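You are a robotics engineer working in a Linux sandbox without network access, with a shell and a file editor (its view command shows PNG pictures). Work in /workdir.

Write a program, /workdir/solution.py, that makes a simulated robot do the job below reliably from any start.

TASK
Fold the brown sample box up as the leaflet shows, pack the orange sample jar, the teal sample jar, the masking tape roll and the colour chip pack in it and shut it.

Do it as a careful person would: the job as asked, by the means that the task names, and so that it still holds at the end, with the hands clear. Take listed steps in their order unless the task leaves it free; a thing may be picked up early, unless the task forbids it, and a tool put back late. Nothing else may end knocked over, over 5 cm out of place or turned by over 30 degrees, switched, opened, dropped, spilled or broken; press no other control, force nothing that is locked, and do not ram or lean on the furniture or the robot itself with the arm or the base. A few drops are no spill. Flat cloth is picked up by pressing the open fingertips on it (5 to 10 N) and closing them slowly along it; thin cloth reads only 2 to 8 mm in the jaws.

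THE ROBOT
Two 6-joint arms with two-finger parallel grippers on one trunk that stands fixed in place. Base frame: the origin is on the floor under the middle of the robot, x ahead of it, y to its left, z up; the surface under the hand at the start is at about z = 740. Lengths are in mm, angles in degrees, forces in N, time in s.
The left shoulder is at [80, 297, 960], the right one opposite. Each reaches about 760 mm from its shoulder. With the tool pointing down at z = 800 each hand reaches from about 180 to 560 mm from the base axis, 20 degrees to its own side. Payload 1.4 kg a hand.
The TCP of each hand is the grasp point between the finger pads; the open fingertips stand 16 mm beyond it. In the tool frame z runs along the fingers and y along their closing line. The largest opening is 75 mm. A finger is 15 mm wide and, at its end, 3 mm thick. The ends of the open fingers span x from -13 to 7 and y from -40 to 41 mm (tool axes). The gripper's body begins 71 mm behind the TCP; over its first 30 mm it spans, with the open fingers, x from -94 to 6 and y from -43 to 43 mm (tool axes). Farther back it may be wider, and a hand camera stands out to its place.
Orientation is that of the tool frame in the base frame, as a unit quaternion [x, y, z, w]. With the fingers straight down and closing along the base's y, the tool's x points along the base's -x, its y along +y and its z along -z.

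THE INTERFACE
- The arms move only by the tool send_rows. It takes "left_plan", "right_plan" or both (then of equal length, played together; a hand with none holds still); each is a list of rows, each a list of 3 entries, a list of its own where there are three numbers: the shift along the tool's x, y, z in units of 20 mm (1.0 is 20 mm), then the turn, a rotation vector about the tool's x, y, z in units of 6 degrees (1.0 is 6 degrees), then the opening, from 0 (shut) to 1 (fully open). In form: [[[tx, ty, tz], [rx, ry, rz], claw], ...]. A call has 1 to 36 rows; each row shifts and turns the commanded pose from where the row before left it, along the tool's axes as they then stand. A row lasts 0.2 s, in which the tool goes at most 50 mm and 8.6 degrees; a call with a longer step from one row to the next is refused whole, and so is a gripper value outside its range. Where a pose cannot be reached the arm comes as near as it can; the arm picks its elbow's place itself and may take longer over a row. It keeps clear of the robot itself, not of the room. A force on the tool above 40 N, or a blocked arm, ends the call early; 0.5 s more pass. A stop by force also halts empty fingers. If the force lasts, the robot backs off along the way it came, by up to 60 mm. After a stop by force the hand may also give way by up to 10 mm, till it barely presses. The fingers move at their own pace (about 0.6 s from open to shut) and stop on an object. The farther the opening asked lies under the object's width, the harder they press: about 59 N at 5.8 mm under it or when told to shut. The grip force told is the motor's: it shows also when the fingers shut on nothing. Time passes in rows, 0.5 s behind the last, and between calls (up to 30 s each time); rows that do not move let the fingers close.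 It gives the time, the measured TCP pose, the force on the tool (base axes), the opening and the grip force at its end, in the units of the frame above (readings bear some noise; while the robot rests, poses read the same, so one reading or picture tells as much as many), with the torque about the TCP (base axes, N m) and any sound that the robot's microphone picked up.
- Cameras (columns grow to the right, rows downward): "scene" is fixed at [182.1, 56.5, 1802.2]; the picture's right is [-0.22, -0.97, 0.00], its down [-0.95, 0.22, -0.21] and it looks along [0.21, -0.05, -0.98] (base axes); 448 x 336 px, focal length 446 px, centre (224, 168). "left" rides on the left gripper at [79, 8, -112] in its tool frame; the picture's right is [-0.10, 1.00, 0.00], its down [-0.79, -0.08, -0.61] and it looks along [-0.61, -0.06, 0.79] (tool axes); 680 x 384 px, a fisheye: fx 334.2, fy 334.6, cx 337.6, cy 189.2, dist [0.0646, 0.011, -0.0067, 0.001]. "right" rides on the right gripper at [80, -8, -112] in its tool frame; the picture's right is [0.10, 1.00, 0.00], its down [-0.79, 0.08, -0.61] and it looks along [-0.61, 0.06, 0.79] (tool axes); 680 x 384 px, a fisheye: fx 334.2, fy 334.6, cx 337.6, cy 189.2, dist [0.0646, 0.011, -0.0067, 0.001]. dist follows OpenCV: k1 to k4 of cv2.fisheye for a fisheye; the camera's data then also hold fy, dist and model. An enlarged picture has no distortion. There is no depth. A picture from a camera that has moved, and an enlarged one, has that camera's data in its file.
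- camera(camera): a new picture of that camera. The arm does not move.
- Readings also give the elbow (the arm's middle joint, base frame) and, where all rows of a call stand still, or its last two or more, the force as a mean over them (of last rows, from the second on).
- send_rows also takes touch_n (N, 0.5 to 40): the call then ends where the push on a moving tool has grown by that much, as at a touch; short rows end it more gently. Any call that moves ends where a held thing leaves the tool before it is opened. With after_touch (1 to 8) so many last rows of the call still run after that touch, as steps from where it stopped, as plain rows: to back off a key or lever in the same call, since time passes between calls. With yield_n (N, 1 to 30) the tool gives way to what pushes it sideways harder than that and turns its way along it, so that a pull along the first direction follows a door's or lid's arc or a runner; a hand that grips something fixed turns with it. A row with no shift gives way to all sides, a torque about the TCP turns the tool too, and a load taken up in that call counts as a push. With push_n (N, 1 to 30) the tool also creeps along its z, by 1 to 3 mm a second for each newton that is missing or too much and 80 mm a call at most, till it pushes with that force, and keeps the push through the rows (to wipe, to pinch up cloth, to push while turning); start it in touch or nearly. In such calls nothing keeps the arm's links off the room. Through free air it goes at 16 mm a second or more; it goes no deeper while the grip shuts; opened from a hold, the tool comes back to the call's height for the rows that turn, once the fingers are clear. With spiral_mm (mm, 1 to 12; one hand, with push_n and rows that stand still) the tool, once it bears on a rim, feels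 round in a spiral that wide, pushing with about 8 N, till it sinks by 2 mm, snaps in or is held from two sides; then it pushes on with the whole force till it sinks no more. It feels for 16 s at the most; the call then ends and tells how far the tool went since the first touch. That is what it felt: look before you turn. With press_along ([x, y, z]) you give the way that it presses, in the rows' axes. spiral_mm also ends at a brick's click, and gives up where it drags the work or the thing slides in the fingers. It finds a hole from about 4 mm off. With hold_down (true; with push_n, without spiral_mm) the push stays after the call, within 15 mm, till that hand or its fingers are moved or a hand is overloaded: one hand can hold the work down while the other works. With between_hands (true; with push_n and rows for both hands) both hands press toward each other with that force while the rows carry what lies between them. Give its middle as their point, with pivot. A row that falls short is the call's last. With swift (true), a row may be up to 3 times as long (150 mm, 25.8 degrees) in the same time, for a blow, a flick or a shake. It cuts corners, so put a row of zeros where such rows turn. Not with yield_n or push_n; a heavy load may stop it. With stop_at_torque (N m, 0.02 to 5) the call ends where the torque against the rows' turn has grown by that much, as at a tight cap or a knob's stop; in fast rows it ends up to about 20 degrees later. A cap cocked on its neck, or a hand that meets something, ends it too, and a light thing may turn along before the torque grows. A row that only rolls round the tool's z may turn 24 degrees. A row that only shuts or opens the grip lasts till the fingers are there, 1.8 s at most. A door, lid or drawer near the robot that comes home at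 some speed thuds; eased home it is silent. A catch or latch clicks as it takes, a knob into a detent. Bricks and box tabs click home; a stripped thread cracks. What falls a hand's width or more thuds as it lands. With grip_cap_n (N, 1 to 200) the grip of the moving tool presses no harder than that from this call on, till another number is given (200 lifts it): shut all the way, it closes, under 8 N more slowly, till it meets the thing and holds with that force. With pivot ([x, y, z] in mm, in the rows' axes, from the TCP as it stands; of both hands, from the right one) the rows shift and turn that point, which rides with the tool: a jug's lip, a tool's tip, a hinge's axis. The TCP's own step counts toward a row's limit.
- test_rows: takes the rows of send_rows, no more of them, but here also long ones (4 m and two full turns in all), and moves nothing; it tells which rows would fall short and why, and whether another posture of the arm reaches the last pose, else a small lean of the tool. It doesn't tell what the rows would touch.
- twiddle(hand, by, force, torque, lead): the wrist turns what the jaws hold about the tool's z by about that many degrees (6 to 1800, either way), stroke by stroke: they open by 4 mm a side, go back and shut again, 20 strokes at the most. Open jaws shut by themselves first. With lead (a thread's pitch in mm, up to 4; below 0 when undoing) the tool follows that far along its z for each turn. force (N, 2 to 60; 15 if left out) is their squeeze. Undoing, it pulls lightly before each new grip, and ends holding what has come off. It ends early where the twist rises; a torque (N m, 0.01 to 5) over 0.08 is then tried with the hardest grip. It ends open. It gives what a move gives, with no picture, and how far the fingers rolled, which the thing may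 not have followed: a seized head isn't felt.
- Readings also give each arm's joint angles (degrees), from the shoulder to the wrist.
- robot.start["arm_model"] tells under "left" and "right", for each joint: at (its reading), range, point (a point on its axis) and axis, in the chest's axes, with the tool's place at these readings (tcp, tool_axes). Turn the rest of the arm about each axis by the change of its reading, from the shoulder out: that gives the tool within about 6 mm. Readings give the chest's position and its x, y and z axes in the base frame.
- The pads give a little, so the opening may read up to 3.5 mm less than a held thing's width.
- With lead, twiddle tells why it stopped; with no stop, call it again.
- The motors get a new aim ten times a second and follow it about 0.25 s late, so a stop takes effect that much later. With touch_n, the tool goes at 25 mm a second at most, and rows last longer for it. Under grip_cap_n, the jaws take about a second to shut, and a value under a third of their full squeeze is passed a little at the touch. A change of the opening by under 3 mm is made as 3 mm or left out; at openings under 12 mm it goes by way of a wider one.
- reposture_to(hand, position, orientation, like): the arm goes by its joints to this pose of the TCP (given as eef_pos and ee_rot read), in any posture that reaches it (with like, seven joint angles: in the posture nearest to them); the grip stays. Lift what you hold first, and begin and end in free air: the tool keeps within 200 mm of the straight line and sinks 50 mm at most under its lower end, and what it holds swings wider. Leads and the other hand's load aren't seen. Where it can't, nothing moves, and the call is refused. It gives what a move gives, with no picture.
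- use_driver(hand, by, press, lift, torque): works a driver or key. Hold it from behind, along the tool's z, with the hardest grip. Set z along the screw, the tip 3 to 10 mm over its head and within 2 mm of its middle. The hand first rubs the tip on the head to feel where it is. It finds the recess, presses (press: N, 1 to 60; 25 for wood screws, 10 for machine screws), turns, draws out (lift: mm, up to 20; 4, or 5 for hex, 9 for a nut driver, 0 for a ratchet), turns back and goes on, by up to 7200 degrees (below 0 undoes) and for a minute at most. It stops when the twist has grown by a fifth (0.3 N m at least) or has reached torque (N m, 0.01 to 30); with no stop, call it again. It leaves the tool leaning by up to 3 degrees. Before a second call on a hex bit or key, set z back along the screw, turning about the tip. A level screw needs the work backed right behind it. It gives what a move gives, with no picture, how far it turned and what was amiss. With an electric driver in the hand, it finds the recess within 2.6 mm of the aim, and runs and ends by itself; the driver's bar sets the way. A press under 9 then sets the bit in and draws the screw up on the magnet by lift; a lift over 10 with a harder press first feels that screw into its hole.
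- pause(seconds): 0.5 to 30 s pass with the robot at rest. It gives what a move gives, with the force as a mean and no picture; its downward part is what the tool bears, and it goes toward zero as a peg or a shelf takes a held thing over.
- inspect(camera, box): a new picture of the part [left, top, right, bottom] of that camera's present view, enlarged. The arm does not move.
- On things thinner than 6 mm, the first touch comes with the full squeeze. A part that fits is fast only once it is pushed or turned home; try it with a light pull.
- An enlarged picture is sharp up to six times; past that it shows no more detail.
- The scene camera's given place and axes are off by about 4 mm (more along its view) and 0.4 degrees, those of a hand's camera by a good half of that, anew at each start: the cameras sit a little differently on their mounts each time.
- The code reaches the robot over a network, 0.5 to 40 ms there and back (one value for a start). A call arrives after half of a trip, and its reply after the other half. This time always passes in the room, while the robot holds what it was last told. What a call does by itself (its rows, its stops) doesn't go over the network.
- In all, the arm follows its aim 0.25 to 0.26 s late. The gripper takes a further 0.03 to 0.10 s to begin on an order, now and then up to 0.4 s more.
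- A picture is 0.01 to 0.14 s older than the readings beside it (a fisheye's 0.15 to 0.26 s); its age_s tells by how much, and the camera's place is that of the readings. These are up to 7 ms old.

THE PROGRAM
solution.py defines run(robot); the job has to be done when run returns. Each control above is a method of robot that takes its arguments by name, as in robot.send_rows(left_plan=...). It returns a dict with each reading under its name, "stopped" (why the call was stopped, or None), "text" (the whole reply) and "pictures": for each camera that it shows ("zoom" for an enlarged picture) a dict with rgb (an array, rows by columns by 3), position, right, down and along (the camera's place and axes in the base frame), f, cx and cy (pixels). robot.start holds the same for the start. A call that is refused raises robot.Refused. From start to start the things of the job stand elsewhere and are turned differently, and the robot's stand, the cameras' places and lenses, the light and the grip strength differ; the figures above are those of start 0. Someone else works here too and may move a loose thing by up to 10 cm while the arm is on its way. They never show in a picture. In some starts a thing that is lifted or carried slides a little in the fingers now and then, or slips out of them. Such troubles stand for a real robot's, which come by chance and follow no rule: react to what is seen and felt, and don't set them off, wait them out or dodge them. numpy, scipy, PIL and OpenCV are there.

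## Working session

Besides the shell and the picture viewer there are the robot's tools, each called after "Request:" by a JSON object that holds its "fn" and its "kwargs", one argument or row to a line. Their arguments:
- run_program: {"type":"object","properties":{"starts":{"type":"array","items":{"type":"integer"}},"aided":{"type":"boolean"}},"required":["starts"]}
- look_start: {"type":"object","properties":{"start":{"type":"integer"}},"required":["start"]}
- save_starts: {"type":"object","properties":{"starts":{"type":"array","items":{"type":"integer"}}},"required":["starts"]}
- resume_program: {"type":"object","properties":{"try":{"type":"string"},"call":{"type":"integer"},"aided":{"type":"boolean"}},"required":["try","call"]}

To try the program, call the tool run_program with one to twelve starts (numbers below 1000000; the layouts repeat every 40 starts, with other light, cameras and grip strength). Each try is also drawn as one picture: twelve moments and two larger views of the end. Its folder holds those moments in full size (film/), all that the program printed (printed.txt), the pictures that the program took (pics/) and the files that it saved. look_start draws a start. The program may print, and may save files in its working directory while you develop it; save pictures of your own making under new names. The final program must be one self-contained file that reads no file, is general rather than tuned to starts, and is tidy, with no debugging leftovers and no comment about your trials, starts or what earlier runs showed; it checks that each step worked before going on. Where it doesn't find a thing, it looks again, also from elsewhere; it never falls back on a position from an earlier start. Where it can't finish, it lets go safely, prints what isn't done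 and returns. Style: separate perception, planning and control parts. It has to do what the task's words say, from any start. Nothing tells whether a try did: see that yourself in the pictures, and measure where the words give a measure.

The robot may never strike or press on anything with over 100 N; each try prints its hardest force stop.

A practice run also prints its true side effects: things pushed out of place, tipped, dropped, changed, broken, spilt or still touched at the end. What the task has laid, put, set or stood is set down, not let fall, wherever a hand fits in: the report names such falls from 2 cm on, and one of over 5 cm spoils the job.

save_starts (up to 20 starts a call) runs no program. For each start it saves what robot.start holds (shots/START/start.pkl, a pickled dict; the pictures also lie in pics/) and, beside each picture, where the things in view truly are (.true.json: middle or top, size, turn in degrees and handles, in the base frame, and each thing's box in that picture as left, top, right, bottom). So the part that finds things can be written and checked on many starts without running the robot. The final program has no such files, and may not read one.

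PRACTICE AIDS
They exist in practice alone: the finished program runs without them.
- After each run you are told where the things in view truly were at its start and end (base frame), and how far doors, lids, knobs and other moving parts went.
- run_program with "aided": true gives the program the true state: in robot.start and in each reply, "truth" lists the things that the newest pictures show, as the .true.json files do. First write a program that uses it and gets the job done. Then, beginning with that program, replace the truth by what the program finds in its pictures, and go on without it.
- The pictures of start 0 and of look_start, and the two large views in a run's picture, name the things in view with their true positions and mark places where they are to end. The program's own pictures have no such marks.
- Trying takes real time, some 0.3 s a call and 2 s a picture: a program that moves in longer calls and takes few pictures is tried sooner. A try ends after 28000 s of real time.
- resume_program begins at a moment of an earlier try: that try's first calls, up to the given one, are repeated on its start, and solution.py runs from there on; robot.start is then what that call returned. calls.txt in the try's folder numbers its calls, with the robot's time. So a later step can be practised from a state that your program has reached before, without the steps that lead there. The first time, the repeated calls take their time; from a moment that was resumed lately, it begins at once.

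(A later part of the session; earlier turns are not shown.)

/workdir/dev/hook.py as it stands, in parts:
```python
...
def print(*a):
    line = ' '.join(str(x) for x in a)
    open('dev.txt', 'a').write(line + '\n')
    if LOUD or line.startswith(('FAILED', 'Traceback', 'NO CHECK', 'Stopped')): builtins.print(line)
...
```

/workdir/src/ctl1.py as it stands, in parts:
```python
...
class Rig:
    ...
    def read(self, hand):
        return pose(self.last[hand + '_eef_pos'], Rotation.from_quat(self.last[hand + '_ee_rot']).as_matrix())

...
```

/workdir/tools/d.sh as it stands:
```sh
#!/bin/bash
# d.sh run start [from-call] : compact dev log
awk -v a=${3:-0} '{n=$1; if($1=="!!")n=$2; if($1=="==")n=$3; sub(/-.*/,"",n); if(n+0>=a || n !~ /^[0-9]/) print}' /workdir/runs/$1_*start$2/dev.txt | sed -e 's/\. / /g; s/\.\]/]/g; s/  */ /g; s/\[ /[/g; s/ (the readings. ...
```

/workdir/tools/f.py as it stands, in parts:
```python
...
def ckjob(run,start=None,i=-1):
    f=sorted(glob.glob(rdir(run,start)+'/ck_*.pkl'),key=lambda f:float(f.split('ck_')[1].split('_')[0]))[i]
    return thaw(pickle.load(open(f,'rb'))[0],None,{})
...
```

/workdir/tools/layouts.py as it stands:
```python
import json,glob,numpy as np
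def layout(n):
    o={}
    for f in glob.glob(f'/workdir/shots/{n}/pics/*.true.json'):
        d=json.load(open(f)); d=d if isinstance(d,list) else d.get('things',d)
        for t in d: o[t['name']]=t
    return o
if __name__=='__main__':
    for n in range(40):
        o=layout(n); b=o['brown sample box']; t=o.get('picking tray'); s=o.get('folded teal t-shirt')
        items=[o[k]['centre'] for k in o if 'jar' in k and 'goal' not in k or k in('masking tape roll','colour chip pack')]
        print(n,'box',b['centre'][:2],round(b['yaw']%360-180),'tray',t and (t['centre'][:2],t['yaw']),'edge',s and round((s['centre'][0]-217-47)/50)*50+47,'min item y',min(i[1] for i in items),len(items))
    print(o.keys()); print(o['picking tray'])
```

Request:
{"fn": "resume_program", "kwargs": {
  "try": "065_start8",
  "call": 49,
  "aided": true
}}

```text
start 8: the program ran to its end; ended at 170 s after 33 calls; force stops 0; side effects: none; picture: runs/066_start8/film.png
truly, at the start (base frame, mm): brown sample box middle [350.0, -208.0, 741.0], turned -154.0 degrees; orange sample jar middle [316.0, 169.0, 759.0], turned -79.0 degrees; brown sample box inside top [351.0, -209.0, 743.0], turned -154.0 degrees; teal sample jar middle [330.0, 94.0, 759.0], turned -79.0 degrees; masking tape roll middle [404.0, 184.0, 753.0], turned -169.0 degrees; colour chip pack middle [419.0, 109.0, 753.0], turned -79.0 degrees; brown sample box wall top middle [287.0, -79.0, 741.0], turned to 0.0 degrees (shut 90.0, open 0.0); brown sample box inner wall middle [275.0, -53.0, 741.0], turned to 0.0 degrees (shut 90.0, open 0.0); brown sample box front wall middle [300.0, -106.0, 741.0], turned to -0.0 degrees (shut 90.0, open 0.0); picking tray middle [370.0, 141.0, 747.0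], turned -79.0 degrees; brown sample box right front ear middle [195.0, -158.0, 741.0], turned to -0.0 degrees (shut 90.0, open 0.0); brown sample box left front ear middle [407.0, -55.0, 741.0], turned to -0.0 degrees (shut 90.0, open 0.0); brown sample box right side middle [244.0, -260.0, 741.0], turned to 0.0 degrees (shut 90.0, open 0.0); brown sample box left side middle [456.0, -156.0, 741.0], turned to 0.0 degrees (shut 90.0, open 0.0); folded teal t-shirt middle [414.0, 378.0, 792.0], turned -90.0 degrees; folded teal t-shirt middle [427.0, 377.0, 771.0], turned -89.0 degrees
truly, at the end (base frame, mm): brown sample box middle [350.0, -208.0, 741.0], turned -154.0 degrees; orange sample jar middle [316.0, 169.0, 759.0], turned -79.0 degrees; brown sample box inside top [351.0, -209.0, 743.0], turned -154.0 degrees; teal sample jar middle [330.0, 94.0, 759.0], turned -79.0 degrees; masking tape roll middle [404.0, 184.0, 753.0], turned -169.0 degrees; colour chip pack middle [419.0, 109.0, 753.0], turned -79.0 degrees; brown sample box left side middle [456.0, -156.0, 741.0], turned to 0.0 degrees (shut 90.0, open 0.0); brown sample box left front ear middle [407.0, -55.0, 741.0], turned to -0.0 degrees (shut 90.0, open 0.0); brown sample box left back ear middle [505.0, -258.0, 741.0], turned to 0.0 degrees (shut 90.0, open 0.0); brown sample box front wall middle [300.0, -106.0, 741.0], turned to -0.0 degrees (shut 90.0, open 0.0); brown sample box back wall middle [399.0, -310.0, 741.0], turned to -0.0 degrees (shut 90.0, open 0.0); brown sample box wall top middle [287.0, -79.0, 741.0], turned to 0.0 degrees (shut 90.0, open 0.0); brown sample box inner wall middle [275.0, -53.0, 741.0], turned to 0.0 degrees (shut 90.0, open 0.0); brown sample box left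 lid wing middle [545.0, -363.0, 741.0], turned to 0.0 degrees (shut 90.0, open 0.0); brown sample box right side middle [244.0, -260.0, 741.0], turned to 0.0 degrees (shut 90.0, open 0.0); folded teal t-shirt middle [414.0, 378.0, 792.0], turned -90.0 degrees
truly, parts that move: brown sample box wall top turns from 90 (shut) to 0 (open) degrees: 0 at the start, 0 to 0 on the way, 0 at the end; brown sample box inner wall turns from 90 (shut) to 0 (open) degrees: 0 at the start, 0 to 0 on the way, 0 at the end; brown sample box front wall turns from 90 (shut) to 0 (open) degrees: -0 at the start, -0 to -0 on the way, -0 at the end; brown sample box right front ear turns from 90 (shut) to 0 (open) degrees: -0 at the start, -0 to -0 on the way, -0 at the end; brown sample box left front ear turns from 90 (shut) to 0 (open) degrees: -0 at the start, -0 to -0 on the way, -0 at the end; brown sample box right side turns from 90 (shut) to 0 (open) degrees: 0 at the start, 0 to 0 on the way, 0 at the end; brown sample box left side turns from 90 (shut) to 0 (open) degrees: 0 at the start, 0 to 0 on the way, 0 at the end; brown sample box right back ear turns from 90 (shut) to 0 (open) degrees: 0 at the start, 0 to 0 on the way, 0 at the end
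```

```bash
cd /workdir && W=200 tools/d.sh 066 8; grep 'cal ' runs/065_start8/dev.txt; python3 - <<'E'
exec(open('/workdir/tools/f.py').read())
job=ckjob('065',8,0); c=job.arms['right'].calibration
for s in c.samples: print(s[0].round(),end=' ')
E
```

```text
51 near 1 22 0.93 tip [13.4 -0.6 3.7] rot [-1.1 -1.3 -0.1] at [239 -261.7 760.9] q [-2 6 153 20 89 62]
53 later 0.97 tip [1.2 0.4 0.1] rot [-0 0.1 -0 ] at [241.1 -261.8 760.8] q [-2 6 153 20 89 62]
55 near 1 100 0.98 tip [2.6 -1.1 -0.8] rot [0.2 -0.1 -0 ] at [244.2 -261.7 841.1] q [-1 -11 143 45 89 62]
57 later 0.98 tip [2.6 -1.4 -1 ] rot [0.2 -0.1 -0 ] at [244.4 -261.7 841.2] q [-1 -10 143 45 89 62]
 !! 58 right REACH: row 13 (row 13: the arm would meet the robot's body; short by 2.0 mm and 4.0 degrees)
62 near -1 100 0.88 tip [1.5 -1.6 8.9] rot [0.4 1.2 0.3] at [213 -266.6 910.6] q [5 -20 133 64 89 23]
64 later 0.84 tip [4.5 -0.3 3.8] rot [0.1 0.9 0.1] at [209.8 -266.8 911 ] q [5 -20 133 64 89 23]
68 far 1 22 0.97 tip [2.3 -1.9 0.5] rot [-0.2 -0.1 -0.5] at [454.7 -156 759 ] q [26 47 86 50 90 -90]
70 later 0.97 tip [1.7 -0.8 0.5] rot [-0.3 -0.1 -0.4] at [454.7 -156 758.9] q [26 47 86 50 90 -90]
72 far 1 100 0.95 tip [2.8 -1.5 0.7] rot [0.2 -0 -0.3] at [456.8 -155.7 837.2] q [26 41 78 65 90 -90]
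74 later 0.95 tip [3 -2 1.1] rot [0.3 -0.1 -0.4] at [457 -155.6 837.4] q [26 41 78 65 90 -90]
76 far -1 22 0.97 tip [8.4 -0.4 0.2] rot [0 -1.4 -0.8] at [455.7 -155.8 759.2] q [14 49 82 52 91 78]
78 later 0.98 tip [3.5 -2 0.3] rot [0.1 -0.2 -0.8] at [456.9 -155.6 759.2] q [14 49 82 52 91 78]
80 far -1 100 0.98 tip [4.5 -3.6 1 ] rot [0.6 -0.2 -0.8] at [457.3 -155.9 836.8] q [14 43 75 66 91 78]
82 later 0.97 tip [4.8 -3.6 0.5] rot [0.5 -0.1 -0.9] at [457.5 -155.9 837.1] q [14 43 74 66 91 78]
11 cal right 5 [ 0.5 -0.5  0.1 -0.7  1.2  1.3  0.9  0.2 -0.1 -0.2 -0.   0.3] err [ 2.6 -1.3 -0. ]
28 cal right 12 [ 0.3 -0.1 -0.1 -0.8  0.9  1.   1.3  0.4 -0.1 -0.2 -0.2  0.2] err [ 3.7 -0.9  0. ]
45 cal left 8 [-0.1  0.7 -0.4  0.1  1.   3.2 -1.7 -2.5  2.8 -0.4 -0.  -0.2] err [ 4.2 -2.   0. ]
[ 19.   3. 116.  61.  90.   2.] [ 10. -11. 132.  46. 103. -45.] [ 23.   0. 138.  30.  74.  42.] [ -1.   6. 128.  34.  89.   1.] [-1. 34. 92. 63. 89.  0.] [ 48.  32. 102.  67. 118.  35.] [-28.  36.  95.  67.  58. -32.] [ -1.  44.  75.  80.  89. -90.] [-3. 31. 95. 61. 89. 88.] [ 16.   5. 138.  24. 109. -73.] [ 17.   1. 142.  25.  69.  69.] [ -9.  -5. 139.  29.  80. -27.] 
```

```bash
cd /workdir && ls && wc -l fin/*.py && cat m.sh && cat dev/hook.py
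```

```text
__pycache__
b.sh
build.sh
dev
exp
fin
fin_064
m.sh
pics
runs
shots
solution.py
src
start0
tmp
tools
  169 fin/a_geometry.py
  111 fin/b_model.py
  404 fin/c_vision.py
  172 fin/d_control.py
  394 fin/e_planning.py
  270 fin/f_job.py
 1520 total
#!/bin/bash
# m.sh [final] | m.sh 'python statements appended after the hook' [files]
cd /workdir
if [ "$1" = final ]; then cat fin/*.py > solution.py; else s="$1"; shift; (cat fin/*.py dev/hook.py "$@"; echo "$s") > solution.py; fi
python3 -m py_compile solution.py


# ======================= DEV HOOK (not part of the final program)
import pickle, glob, os, time, traceback
np.set_printoptions(precision=1, suppress=True, linewidth=220)
import builtins
def print(*a):
    line = ' '.join(str(x) for x in a)
    open('dev.txt', 'a').write(line + '\n')
    if LOUD or line.startswith(('FAILED', 'Traceback', 'NO CHECK', 'Stopped')): builtins.print(line)
LOUD = False
TRUTH = {}; CALLS = [0]; LOG = []; NOW = [0.0]; CUR = {}; FITS = []
_NAMES = {'right side': 'near', 'left side': 'far', 'front wall': 'front', 'wall top': 'top', 'inner wall': 'inner', 'back wall': 'back', 'lid': 'lid', 'tuck flap': 'flap'}
def myname(n): return _NAMES.get(n) or n.replace('right', 'near').replace('left', 'far').replace('lid wing', 'wing').replace('lid ', '')
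def short(n): return ''.join(w[0] for w in n.split()) if ' ' in n else n
def true_angles(fresh=False): return {myname(n): t['now'] for n, t in TRUTH.items() if 'now' in t and (not fresh or t['call'] == CALLS[0])}
def true_box():
    b = TRUTH['brown sample box']; return box_pose(*b['centre'][:2], b['yaw'] - 180)
_call = Rig.call
def call(self, control, **a):
    CALLS[0] += 1
    r = _call(self, control, **a)
    NOW[0] = r.get('t', NOW[0])
    for t in r.get('truth', []): TRUTH[t['name'].replace('brown sample box ', '')] = dict(t, call=CALLS[0])
    if control in ('send_rows', 'reposture_to', 'pause'):
        for line in r['text'].split('\n'):
            if not line.startswith(('t:', 'left_', 'right_', 'chest', 'left joints', 'right joints', 'stops so far', 'force')) and line.strip():
                print('   !!', CALLS[0], line[:170].replace('; the commanded pose is now the measured one', ''))
    LOG.append(dict(n=CALLS[0], control=control, t=NOW[0], text=r['text'], arms={h: dict(at=x.at, goal=x.goal.T, wrench=x.goal.wrench, width=x.width, aim=x.aim, read=x.read, force=r.get(h + '_ft_force')) for h, x in self.arms.items()}))
    return r
Rig.call = call
def freeze(o):
    if isinstance(o, dict): return {k: freeze(v) for k, v in o.items()}
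    if isinstance(o, list): return [freeze(v) for v in o]
    if type(o).__name__ in globals() and hasattr(o, '__dict__') and not isinstance(o, type):
        return ('@', type(o).__name__, id(o), {k: freeze(v) for k, v in o.__dict__.items() if k != 'robot'})
    return o
def thaw(o, robot, seen):
    if isinstance(o, dict): return {k: thaw(v, robot, seen) for k, v in o.items()}
    if isinstance(o, list): return [thaw(v, robot, seen) for v in o]
    if isinstance(o, tuple) and len(o) == 4 and isinstance(o[0], str) and o[0] == '@':
        if o[2] not in seen:
            c = globals()[o[1]]; x = seen[o[2]] = c.__new__(c); x.__dict__.update(thaw(o[3], robot, seen))
            if o[1] == 'Rig': x.robot = robot
        return seen[o[2]]
    return o
def checkpoint(job, index):
    print('== CK', CALLS[0], 't %.0f' % NOW[0], 'next', job.steps()[index][0].__name__ if index < len(job.steps()) else 'end', 'real %.0f' % (time.time() - T0))
    pickle.dump((freeze(job), TRUTH, CALLS[0], index), open('ck_%.1f_%d.pkl' % (NOW[0], CALLS[0]), 'wb'))
_look = Rig.look
def look(self, hand):
    v = _look(self, hand); CUR['view'] = v; CUR['n'] = CALLS[0]
    return v
Rig.look = look
def remember(kind, args, fit=None):
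    v = CUR['view']
    FITS.append(dict(kind=kind, n=CUR['n'], view=freeze(v) if not FITS or FITS[-1]['n'] != CUR['n'] else None, args=freeze(list(args)), fit=freeze(fit), truth=(true_box(), true_angles()) if 'brown sample box' in TRUTH else None))
def errs(box):
    if 'brown sample box' not in TRUTH: return np.array(box.place)
    return np.array(box.place) - Box(true_box()).place
_locate = Sight.locate
def locate(self, box, loose, ranges, wide):
    fit = _locate(self, box, loose, ranges, wide); tr = true_angles(); remember('locate', (box, list(loose), dict(ranges), wide), fit)
    print(CALLS[0], ' see' + 'W' * wide, '%.2f' % fit.share(), '' if fit.firm else 'WEAK', np.array(fit.box.place).round(), 'err', errs(fit.box),
          ' '.join('%s %.0f/%.0f(%.1f)' % (short(n), fit.box.angles[n], tr.get(n, np.nan), fit.spread(n)) for n in loose), ' '.join('sh %.2f' % fit.share(n) for n in ranges))
    return fit
Sight.locate = locate
_flat = Sight.locate_flat
def flat(self, box, wide):
    fit = _flat(self, box, wide); remember('flat', (box, wide), fit)
    E = inv(box.B) @ fit.box.B
    if fit.share() < 0.7 or VERBOSE: print(CALLS[0], ' flat' + 'W' * wide, '%.2f' % fit.share(), 'miss', E[:3, 3], rotvec(E[:3, :3]), 'sd', np.sqrt(np.diag(fit.covariance))[:6])
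    return fit
Sight.locate_flat = flat
_refine = Sight.refine
def refine(self, box, loose=(), spread=LEVEL, **k):
    fit = _refine(self, box, loose, spread, **k)
    if spread is MEASURED:
        remember('align', (box,), fit); E = inv(box.B) @ fit.box.B
        CUR['align'] = 'al %.2f/%d %s' % (fit.share(), len(fit.found), np.r_[E[:3, 3], rotvec(E[:3, :3])[2]])
        if fit.share() <= 0.4: print(CALLS[0], CUR['align'])
    return fit
Sight.refine = refine
_cal = Job.calibrate
def cal(self, hand, *a):
    r = _cal(self, hand, *a); c = self.arms[hand].calibration
    print(CALLS[0], 'cal', hand, len(c.samples), c.numbers, 'err', errs(self.box)); return r
Job.calibrate = cal
_act = Job.act
def act(self, planner, *a):
    n = CALLS[0]; r = _act(self, planner, *a); p = CUR['plan']
    print('%d-%d' % (n, CALLS[0]), planner.__name__[5:], *[np.array(Box(x).place).round() if isinstance(x, np.ndarray) and x.shape == (4, 4) else x for x in a if not hasattr(x, '__dict__')], 'room %.0f cost %.0f' % (p.room(self.arms[p.hand].calibration.offset), p.cost + 2 * p.shortfall), CUR.get('align'), '' if r else 'STOPPED')
    return r
Job.act = act
_best = Job.best
def best(self, plans):
    CUR['plan'] = _best(self, plans); return CUR['plan']
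Job.best = best
_table = Table.__init__
def table(self, views):
    pickle.dump(freeze(views), open('table.pkl', 'wb'))
    _table(self, views); t = TRUTH.get('picking tray')
    print('table edge', self.edge, 'right', self.right, 'tray', self.tray.mean(0), np.linalg.norm(self.tray[1:3] - self.tray[:2], axis=1), t and t['centre'])
Table.__init__ = table
VERBOSE = False; STOP = None; T0 = time.time(); EXTRA = None
def run(robot):
    first = 0
    if robot.start['t'] > 1:
        files = [f for f in glob.glob('/workdir/runs/*/ck_%.1f_*.pkl' % robot.start['t'])]
        for f in sorted(files, key=os.path.getmtime)[::-1]:
            o, t, n, first = pickle.load(open(f, 'rb')); job = thaw(o, robot, {})
            if np.linalg.norm(job.arms['right'].read[:3, 3] - robot.start['right_eef_pos']) + np.linalg.norm(job.arms['left'].read[:3, 3] - robot.start['left_eef_pos']) < 3: break
        else: print('NO CHECKPOINT', robot.start['t'], files); return
        TRUTH.update(t); CALLS[0] = n
    else:
        job = Job(robot)
        for t in robot.start.get('truth', []): TRUTH[t['name'].replace('brown sample box ', '')] = dict(t, call=0)
    CUR['job'] = job
    try:
        if EXTRA: return EXTRA(job)
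        for index, (step, name) in list(enumerate(job.steps()))[first:]:
            if step.__name__ == STOP: break
            step(); job.rig.call('pause', seconds=0.5); checkpoint(job, index + 1)
    except Failure as e: print('FAILED in', step.__name__ if not EXTRA else 'extra', e)
    except Exception: print(traceback.format_exc()[-1200:])
    finally:
        try:
            if not EXTRA and STOP is None: job.let_go()
        finally:
            pickle.dump(LOG, open('log.pkl', 'wb')); pickle.dump(FITS, open('fits.pkl', 'wb'))
```

```bash
cd /workdir && cat fin/a_geometry.py fin/b_model.py
```

```text
"""Folds a mailer box from its flat blank, packs four things from a tray into it and shuts it.

Lengths are in mm, angles in degrees, forces in N. The parts of this file: geometry, the model of
the box, perception, control of the arms, planning of hand poses, and the job itself.
"""
import contextlib
import copy
import functools
import itertools
import re

import cv2
import numpy as np
from scipy import ndimage
from scipy.optimize import least_squares
from scipy.spatial.transform import Rotation


class Failure(Exception):
    """A step of the job could not be done."""


# ---------------------------------------------------------------- geometry

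X, Y, Z = np.eye(3)
TABLE = 740.0
OPEN = 75.0
TIP = 16.0
SIDE = {'left': 1, 'right': -1}
LIMITS = np.array([[-148, 173], [-88, 118], [2, 175], [-88, 88], [2, 178], [-118, 118]], float)


def unit(v):
    v = np.asarray(v, float)
    return v / np.maximum(np.linalg.norm(v, axis=-1, keepdims=True), 1e-9)


def sin(degrees):
    return np.sin(np.radians(degrees))


def cos(degrees):
    return np.cos(np.radians(degrees))


def bearing(x, y):
    return np.degrees(np.arctan2(y, x))


def rot(axis, degrees):
    return cv2.Rodrigues(unit(axis) * np.radians(degrees))[0]


def rotvec(R):
    return np.degrees(Rotation.from_matrix(R).as_rotvec())


def pose(p=(0, 0, 0), R=None):
    T = np.eye(4)
    T[:3, 3] = p
    if R is not None:
        T[:3, :3] = R
    return T


def nudge(x):
    """Pose from three shifts and a rotation vector."""
    return pose(x[:3], cv2.Rodrigues(np.radians(np.array(x[3:6], float)))[0])


def inv(T):
    return pose(-T[:3, :3].T @ T[:3, 3], T[:3, :3].T)


def apply(T, points):
    return np.asarray(points, float) @ T[:3, :3].T + T[:3, 3]


def about(point, axis, degrees):
    R = rot(axis, degrees)
    return pose(point - R @ point, R)


def axes(z, x):
    """Tool orientation whose fingers point along z and whose camera side faces x."""
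    z = unit(z)
    x = unit(np.asarray(x, float) - np.dot(x, z) * z)
    return np.column_stack([x, np.cross(z, x), z])


DOWN = axes(-Z, -X)


def tip_pose(tip, R, y=0.0):
    """Tool pose that puts a fingertip, y along the closing line from the middle, at a point."""
    return pose(np.asarray(tip, float) - R @ np.array([0, y, TIP]), R)


def blend(A, B, s):
    R = A[:3, :3] @ cv2.Rodrigues(np.radians(s * rotvec(A[:3, :3].T @ B[:3, :3])))[0]
    return pose((1 - s) * A[:3, 3] + s * B[:3, 3], R)


def gap(A, B):
    return np.linalg.norm(A[:3, 3] - B[:3, 3]), np.linalg.norm(rotvec(A[:3, :3].T @ B[:3, :3]))


def solve_arm(hand, T):
    """Elbow-up joint angles for tool poses, and the length by which the arm could still stretch."""
    s = SIDE[hand]
    x, y, z, p = (np.moveaxis(T[..., :3, column], -1, 0) for column in range(4))
    w = p - 166.3 * z - 44 * x
    ahead, aside, up = w[0] - 60, w[1] - 300 * s, w[2] - 960
    yaw = np.arctan2(aside, ahead)
    radial = lambda v: np.cos(yaw) * v[0] + np.sin(yaw) * v[1]
    pitch = np.arctan2(radial(z), z[2]) % (2 * np.pi)
    swing = np.arccos(np.clip(s * (np.sin(yaw) * z[0] - np.cos(yaw) * z[1]), -1, 1))
    square = lambda v: np.cos(pitch) * radial(v) - np.sin(pitch) * v[2]
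    roll = s * np.arctan2(square(y), square(x))
    r, h = np.hypot(ahead, aside) - 20 - 74 * np.sin(pitch), up - 74 * np.cos(pitch)
    a, b, crank = 264.0, np.hypot(60, 245), np.arctan2(60, 245)
    d = np.hypot(r, h)
    bend = np.arccos(np.clip((d * d - a * a - b * b) / (2 * a * b), -1, 1))
    shoulder = np.arctan2(r, h) - np.arctan2(b * np.sin(bend), a + b * np.cos(bend))
    elbow = bend + crank
    return np.degrees(np.stack([-s * yaw, shoulder, elbow, pitch - shoulder - elbow, swing, roll], -1)), a + b - d


def joints(hand, T):
    return solve_arm(hand, T)[0]


def linkage(hand, q):
    """Tool pose for six joint angles, with a point on each joint's axis and that axis."""
    s = SIDE[hand]
    rest = np.array([[60, 300 * s, 960], [80, 300 * s, 960], [80, 300 * s, 1224], [20, 300 * s, 1469],
                     [20, 300 * s, 1543], [20, 300 * s, 1543]], float)
    T, points, directions = np.eye(4), [], []
    for point, axis, angle in zip(rest, (-s * Z, Y, Y, Y, -s * X, Y), q):
        points.append(apply(T, point))
        directions.append(T[:3, :3] @ axis)
        T = T @ about(point, axis, angle)
    return T @ pose([64, 133.7 * s, 1543], axes(-s * Y, X)), np.array(points), np.array(directions)


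def chain(hand, q):
    return linkage(hand, q)[0]


def joint_torques(hand, q, wrench):
    """Torques (N m) with which the tool exerts a force (N) and a moment about the TCP (N mm)."""
    T, points, directions = linkage(hand, q)
    return ((np.cross(T[:3, 3] - points, wrench[:3]) + wrench[3:]) * directions).sum(1) / 1000


def body_clearance(T):
    """Distance of the hand from the platform and the columns that carry the arms."""
    balls = T[..., :3, :] @ np.array([[-15, 0, -13, 1], [87, 0, -121, 1], [-41, 0, -68, 1], [-44, 0, -166, 1.0]]).T
    x, y, z = np.moveaxis(balls, -2, 0)
    platform = np.hypot(np.maximum(x - 152, 0), np.maximum(z - 847, 0))[..., :3] - [53, 27, 79]
    column = np.hypot(x - 84, abs(y) - 300)[..., 1::2] - [80, 61]
    return np.minimum(platform.min(-1), column.min(-1))


def room(hand, T, offset=0):
    """How far tool poses lie inside what the arm can do; negative where it cannot take them."""
    q, stretch = solve_arm(hand, T)
    free = np.minimum(q - offset - LIMITS[:, 0], LIMITS[:, 1] - q + offset).min(-1)
    return np.minimum(np.minimum(stretch, free), (body_clearance(T) - 8) / 2)


# ---------------------------------------------------------------- model of the box
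# The blank's frame: u across it, v toward the front wall, z = 0 in the middle of the card.
# Parts on the side of negative u, toward the robot, are called near.

CARD = 3.0


def mirrored(half):
    return half + [(-u, v) for u, v in half[::-1]]


def build_panels():
    """name -> (parent, point on the crease, crease axis, outline)."""
    panels = {
        'base': (None, None, None, mirrored([(91.5, -86.6), (91.5, 86.6)])),
        'front': ('base', (0, 86.6), X, mirrored([(91.5, 86.6), (93.3, 93), (93.3, 139.6)])),
        'top': ('front', (0, 139.6), X, mirrored([(89.3, 139.6), (89.0, 146.4)])),
        'inner': ('top', (0, 146.4), X, mirrored([(89.0, 146.4), (86.2, 198.2)])),
        'back': ('base', (0, -86.6), -X, mirrored([(91.8, -139.3), (91.8, -86.6)])),
        'lid': ('back', (0, -139.3), -X, mirrored([(88, -302.5), (88, -139.3)])),
        'flap': ('lid', (0, -302.5), -X, mirrored([(70.8, -348.2), (82.5, -302.5)])),
    }
    side = [(91.5, -84), (145, -84), (145, 84), (91.5, 84)]
    wing = [(87.1, -296.3), (132.2, -279.3), (132.2, -197), (124, -179.7), (114.8, -164.3), (105.8, -154.5),
            (96.7, -148.3), (87.1, -146.7)]
    ear = [(95.2, 83.3), (143.3, 83.3), (143.3, 123.5), (133.4, 143.6), (95.2, 143.6)]
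    for name, s in (('far', 1), ('near', -1)):
        panels[name] = ('base', (91.5 * s, 0), -s * Y, [(s * u, v) for u, v in side][::s])
        panels[name + ' wing'] = ('lid', (87.1 * s, 0), -s * Y, [(s * u, v) for u, v in wing][::s])
        for end, t in (('front', 1), ('back', -1)):
            panels[f'{name} {end} ear'] = (name, (0, 83.3 * t), t * X, [(s * u, t * v) for u, v in ear][::s * t])
    return panels


def panel_planes(outline):
    """Outward normals and offsets of the planes that bound a panel."""
    corners = np.c_[outline, np.zeros(len(outline))]
    normals = unit(np.cross(np.roll(corners, -1, 0) - corners, Z))
    return np.r_[normals, [Z, -Z]], np.r_[(normals * corners).sum(1), CARD / 2, CARD / 2]


PANELS = build_panels()
HINGES = list(PANELS)[1:]
PLANES = {name: panel_planes(panel[3]) for name, panel in PANELS.items()}


def lineage(name):
    """A panel and all that carry it."""
    return [name] + lineage(PANELS[name][0]) if name else []


def branch(name):
    """A panel and all that it carries."""
    return [other for other in PANELS if name in lineage(other)]


def rest_angle(held):
    """Where a crease springs back to after it was held at an angle."""
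    return 0.68 * (held - 16)


def box_pose(x, y, turn):
    return pose([x, y, TABLE + CARD / 2], rot(Z, turn))


class Box:
    """Where the blank lies and how far each crease is folded."""

    def __init__(self, B, angles=()):
        self.B, self.angles = B, {**dict.fromkeys(HINGES, 0.0), **dict(angles)}

    def changed(self, B=None, **angles):
        return Box(self.B if B is None else B, {**self.angles, **angles})

    @property
    def place(self):
        return self.B[0, 3], self.B[1, 3], bearing(*self.B[:2, 0])

    def at(self, u, v, z=0.0):
        return apply(self.B, [u, v, z])

    def poses(self):
        poses = {'base': self.B}
        for name in HINGES:
            parent, point, axis, _ = PANELS[name]
            poses[name] = poses[parent] @ about(np.array([*point, 0.0]), axis, self.angles[name])
        return poses

    def crease(self, name, along=0.0):
        parent, point, axis, _ = PANELS[name]
        P = self.poses()[parent]
        return apply(P, np.array([*point, 0.0]) + along * np.abs(axis)), P[:3, :3] @ axis

    def carried(self, name, T, **angles):
        """Where a pose that rides on a panel goes when creases turn to new angles."""
        return self.changed(**angles).poses()[name] @ inv(self.poses()[name]) @ T

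    def corners(self):
        return np.concatenate([apply(P, np.c_[PANELS[name][3], np.zeros(len(PANELS[name][3]))])
                               for name, P in self.poses().items()])

    def clearance(self, points, skip=()):
        """About how far the nearest of some points is from the card."""
        nearest = np.inf
        for name, P in self.poses().items():
            if name not in skip:
                normals, offsets = PLANES[name]
                nearest = min(nearest, (apply(inv(P), points) @ normals.T - offsets).max(-1).min())
        return nearest
```

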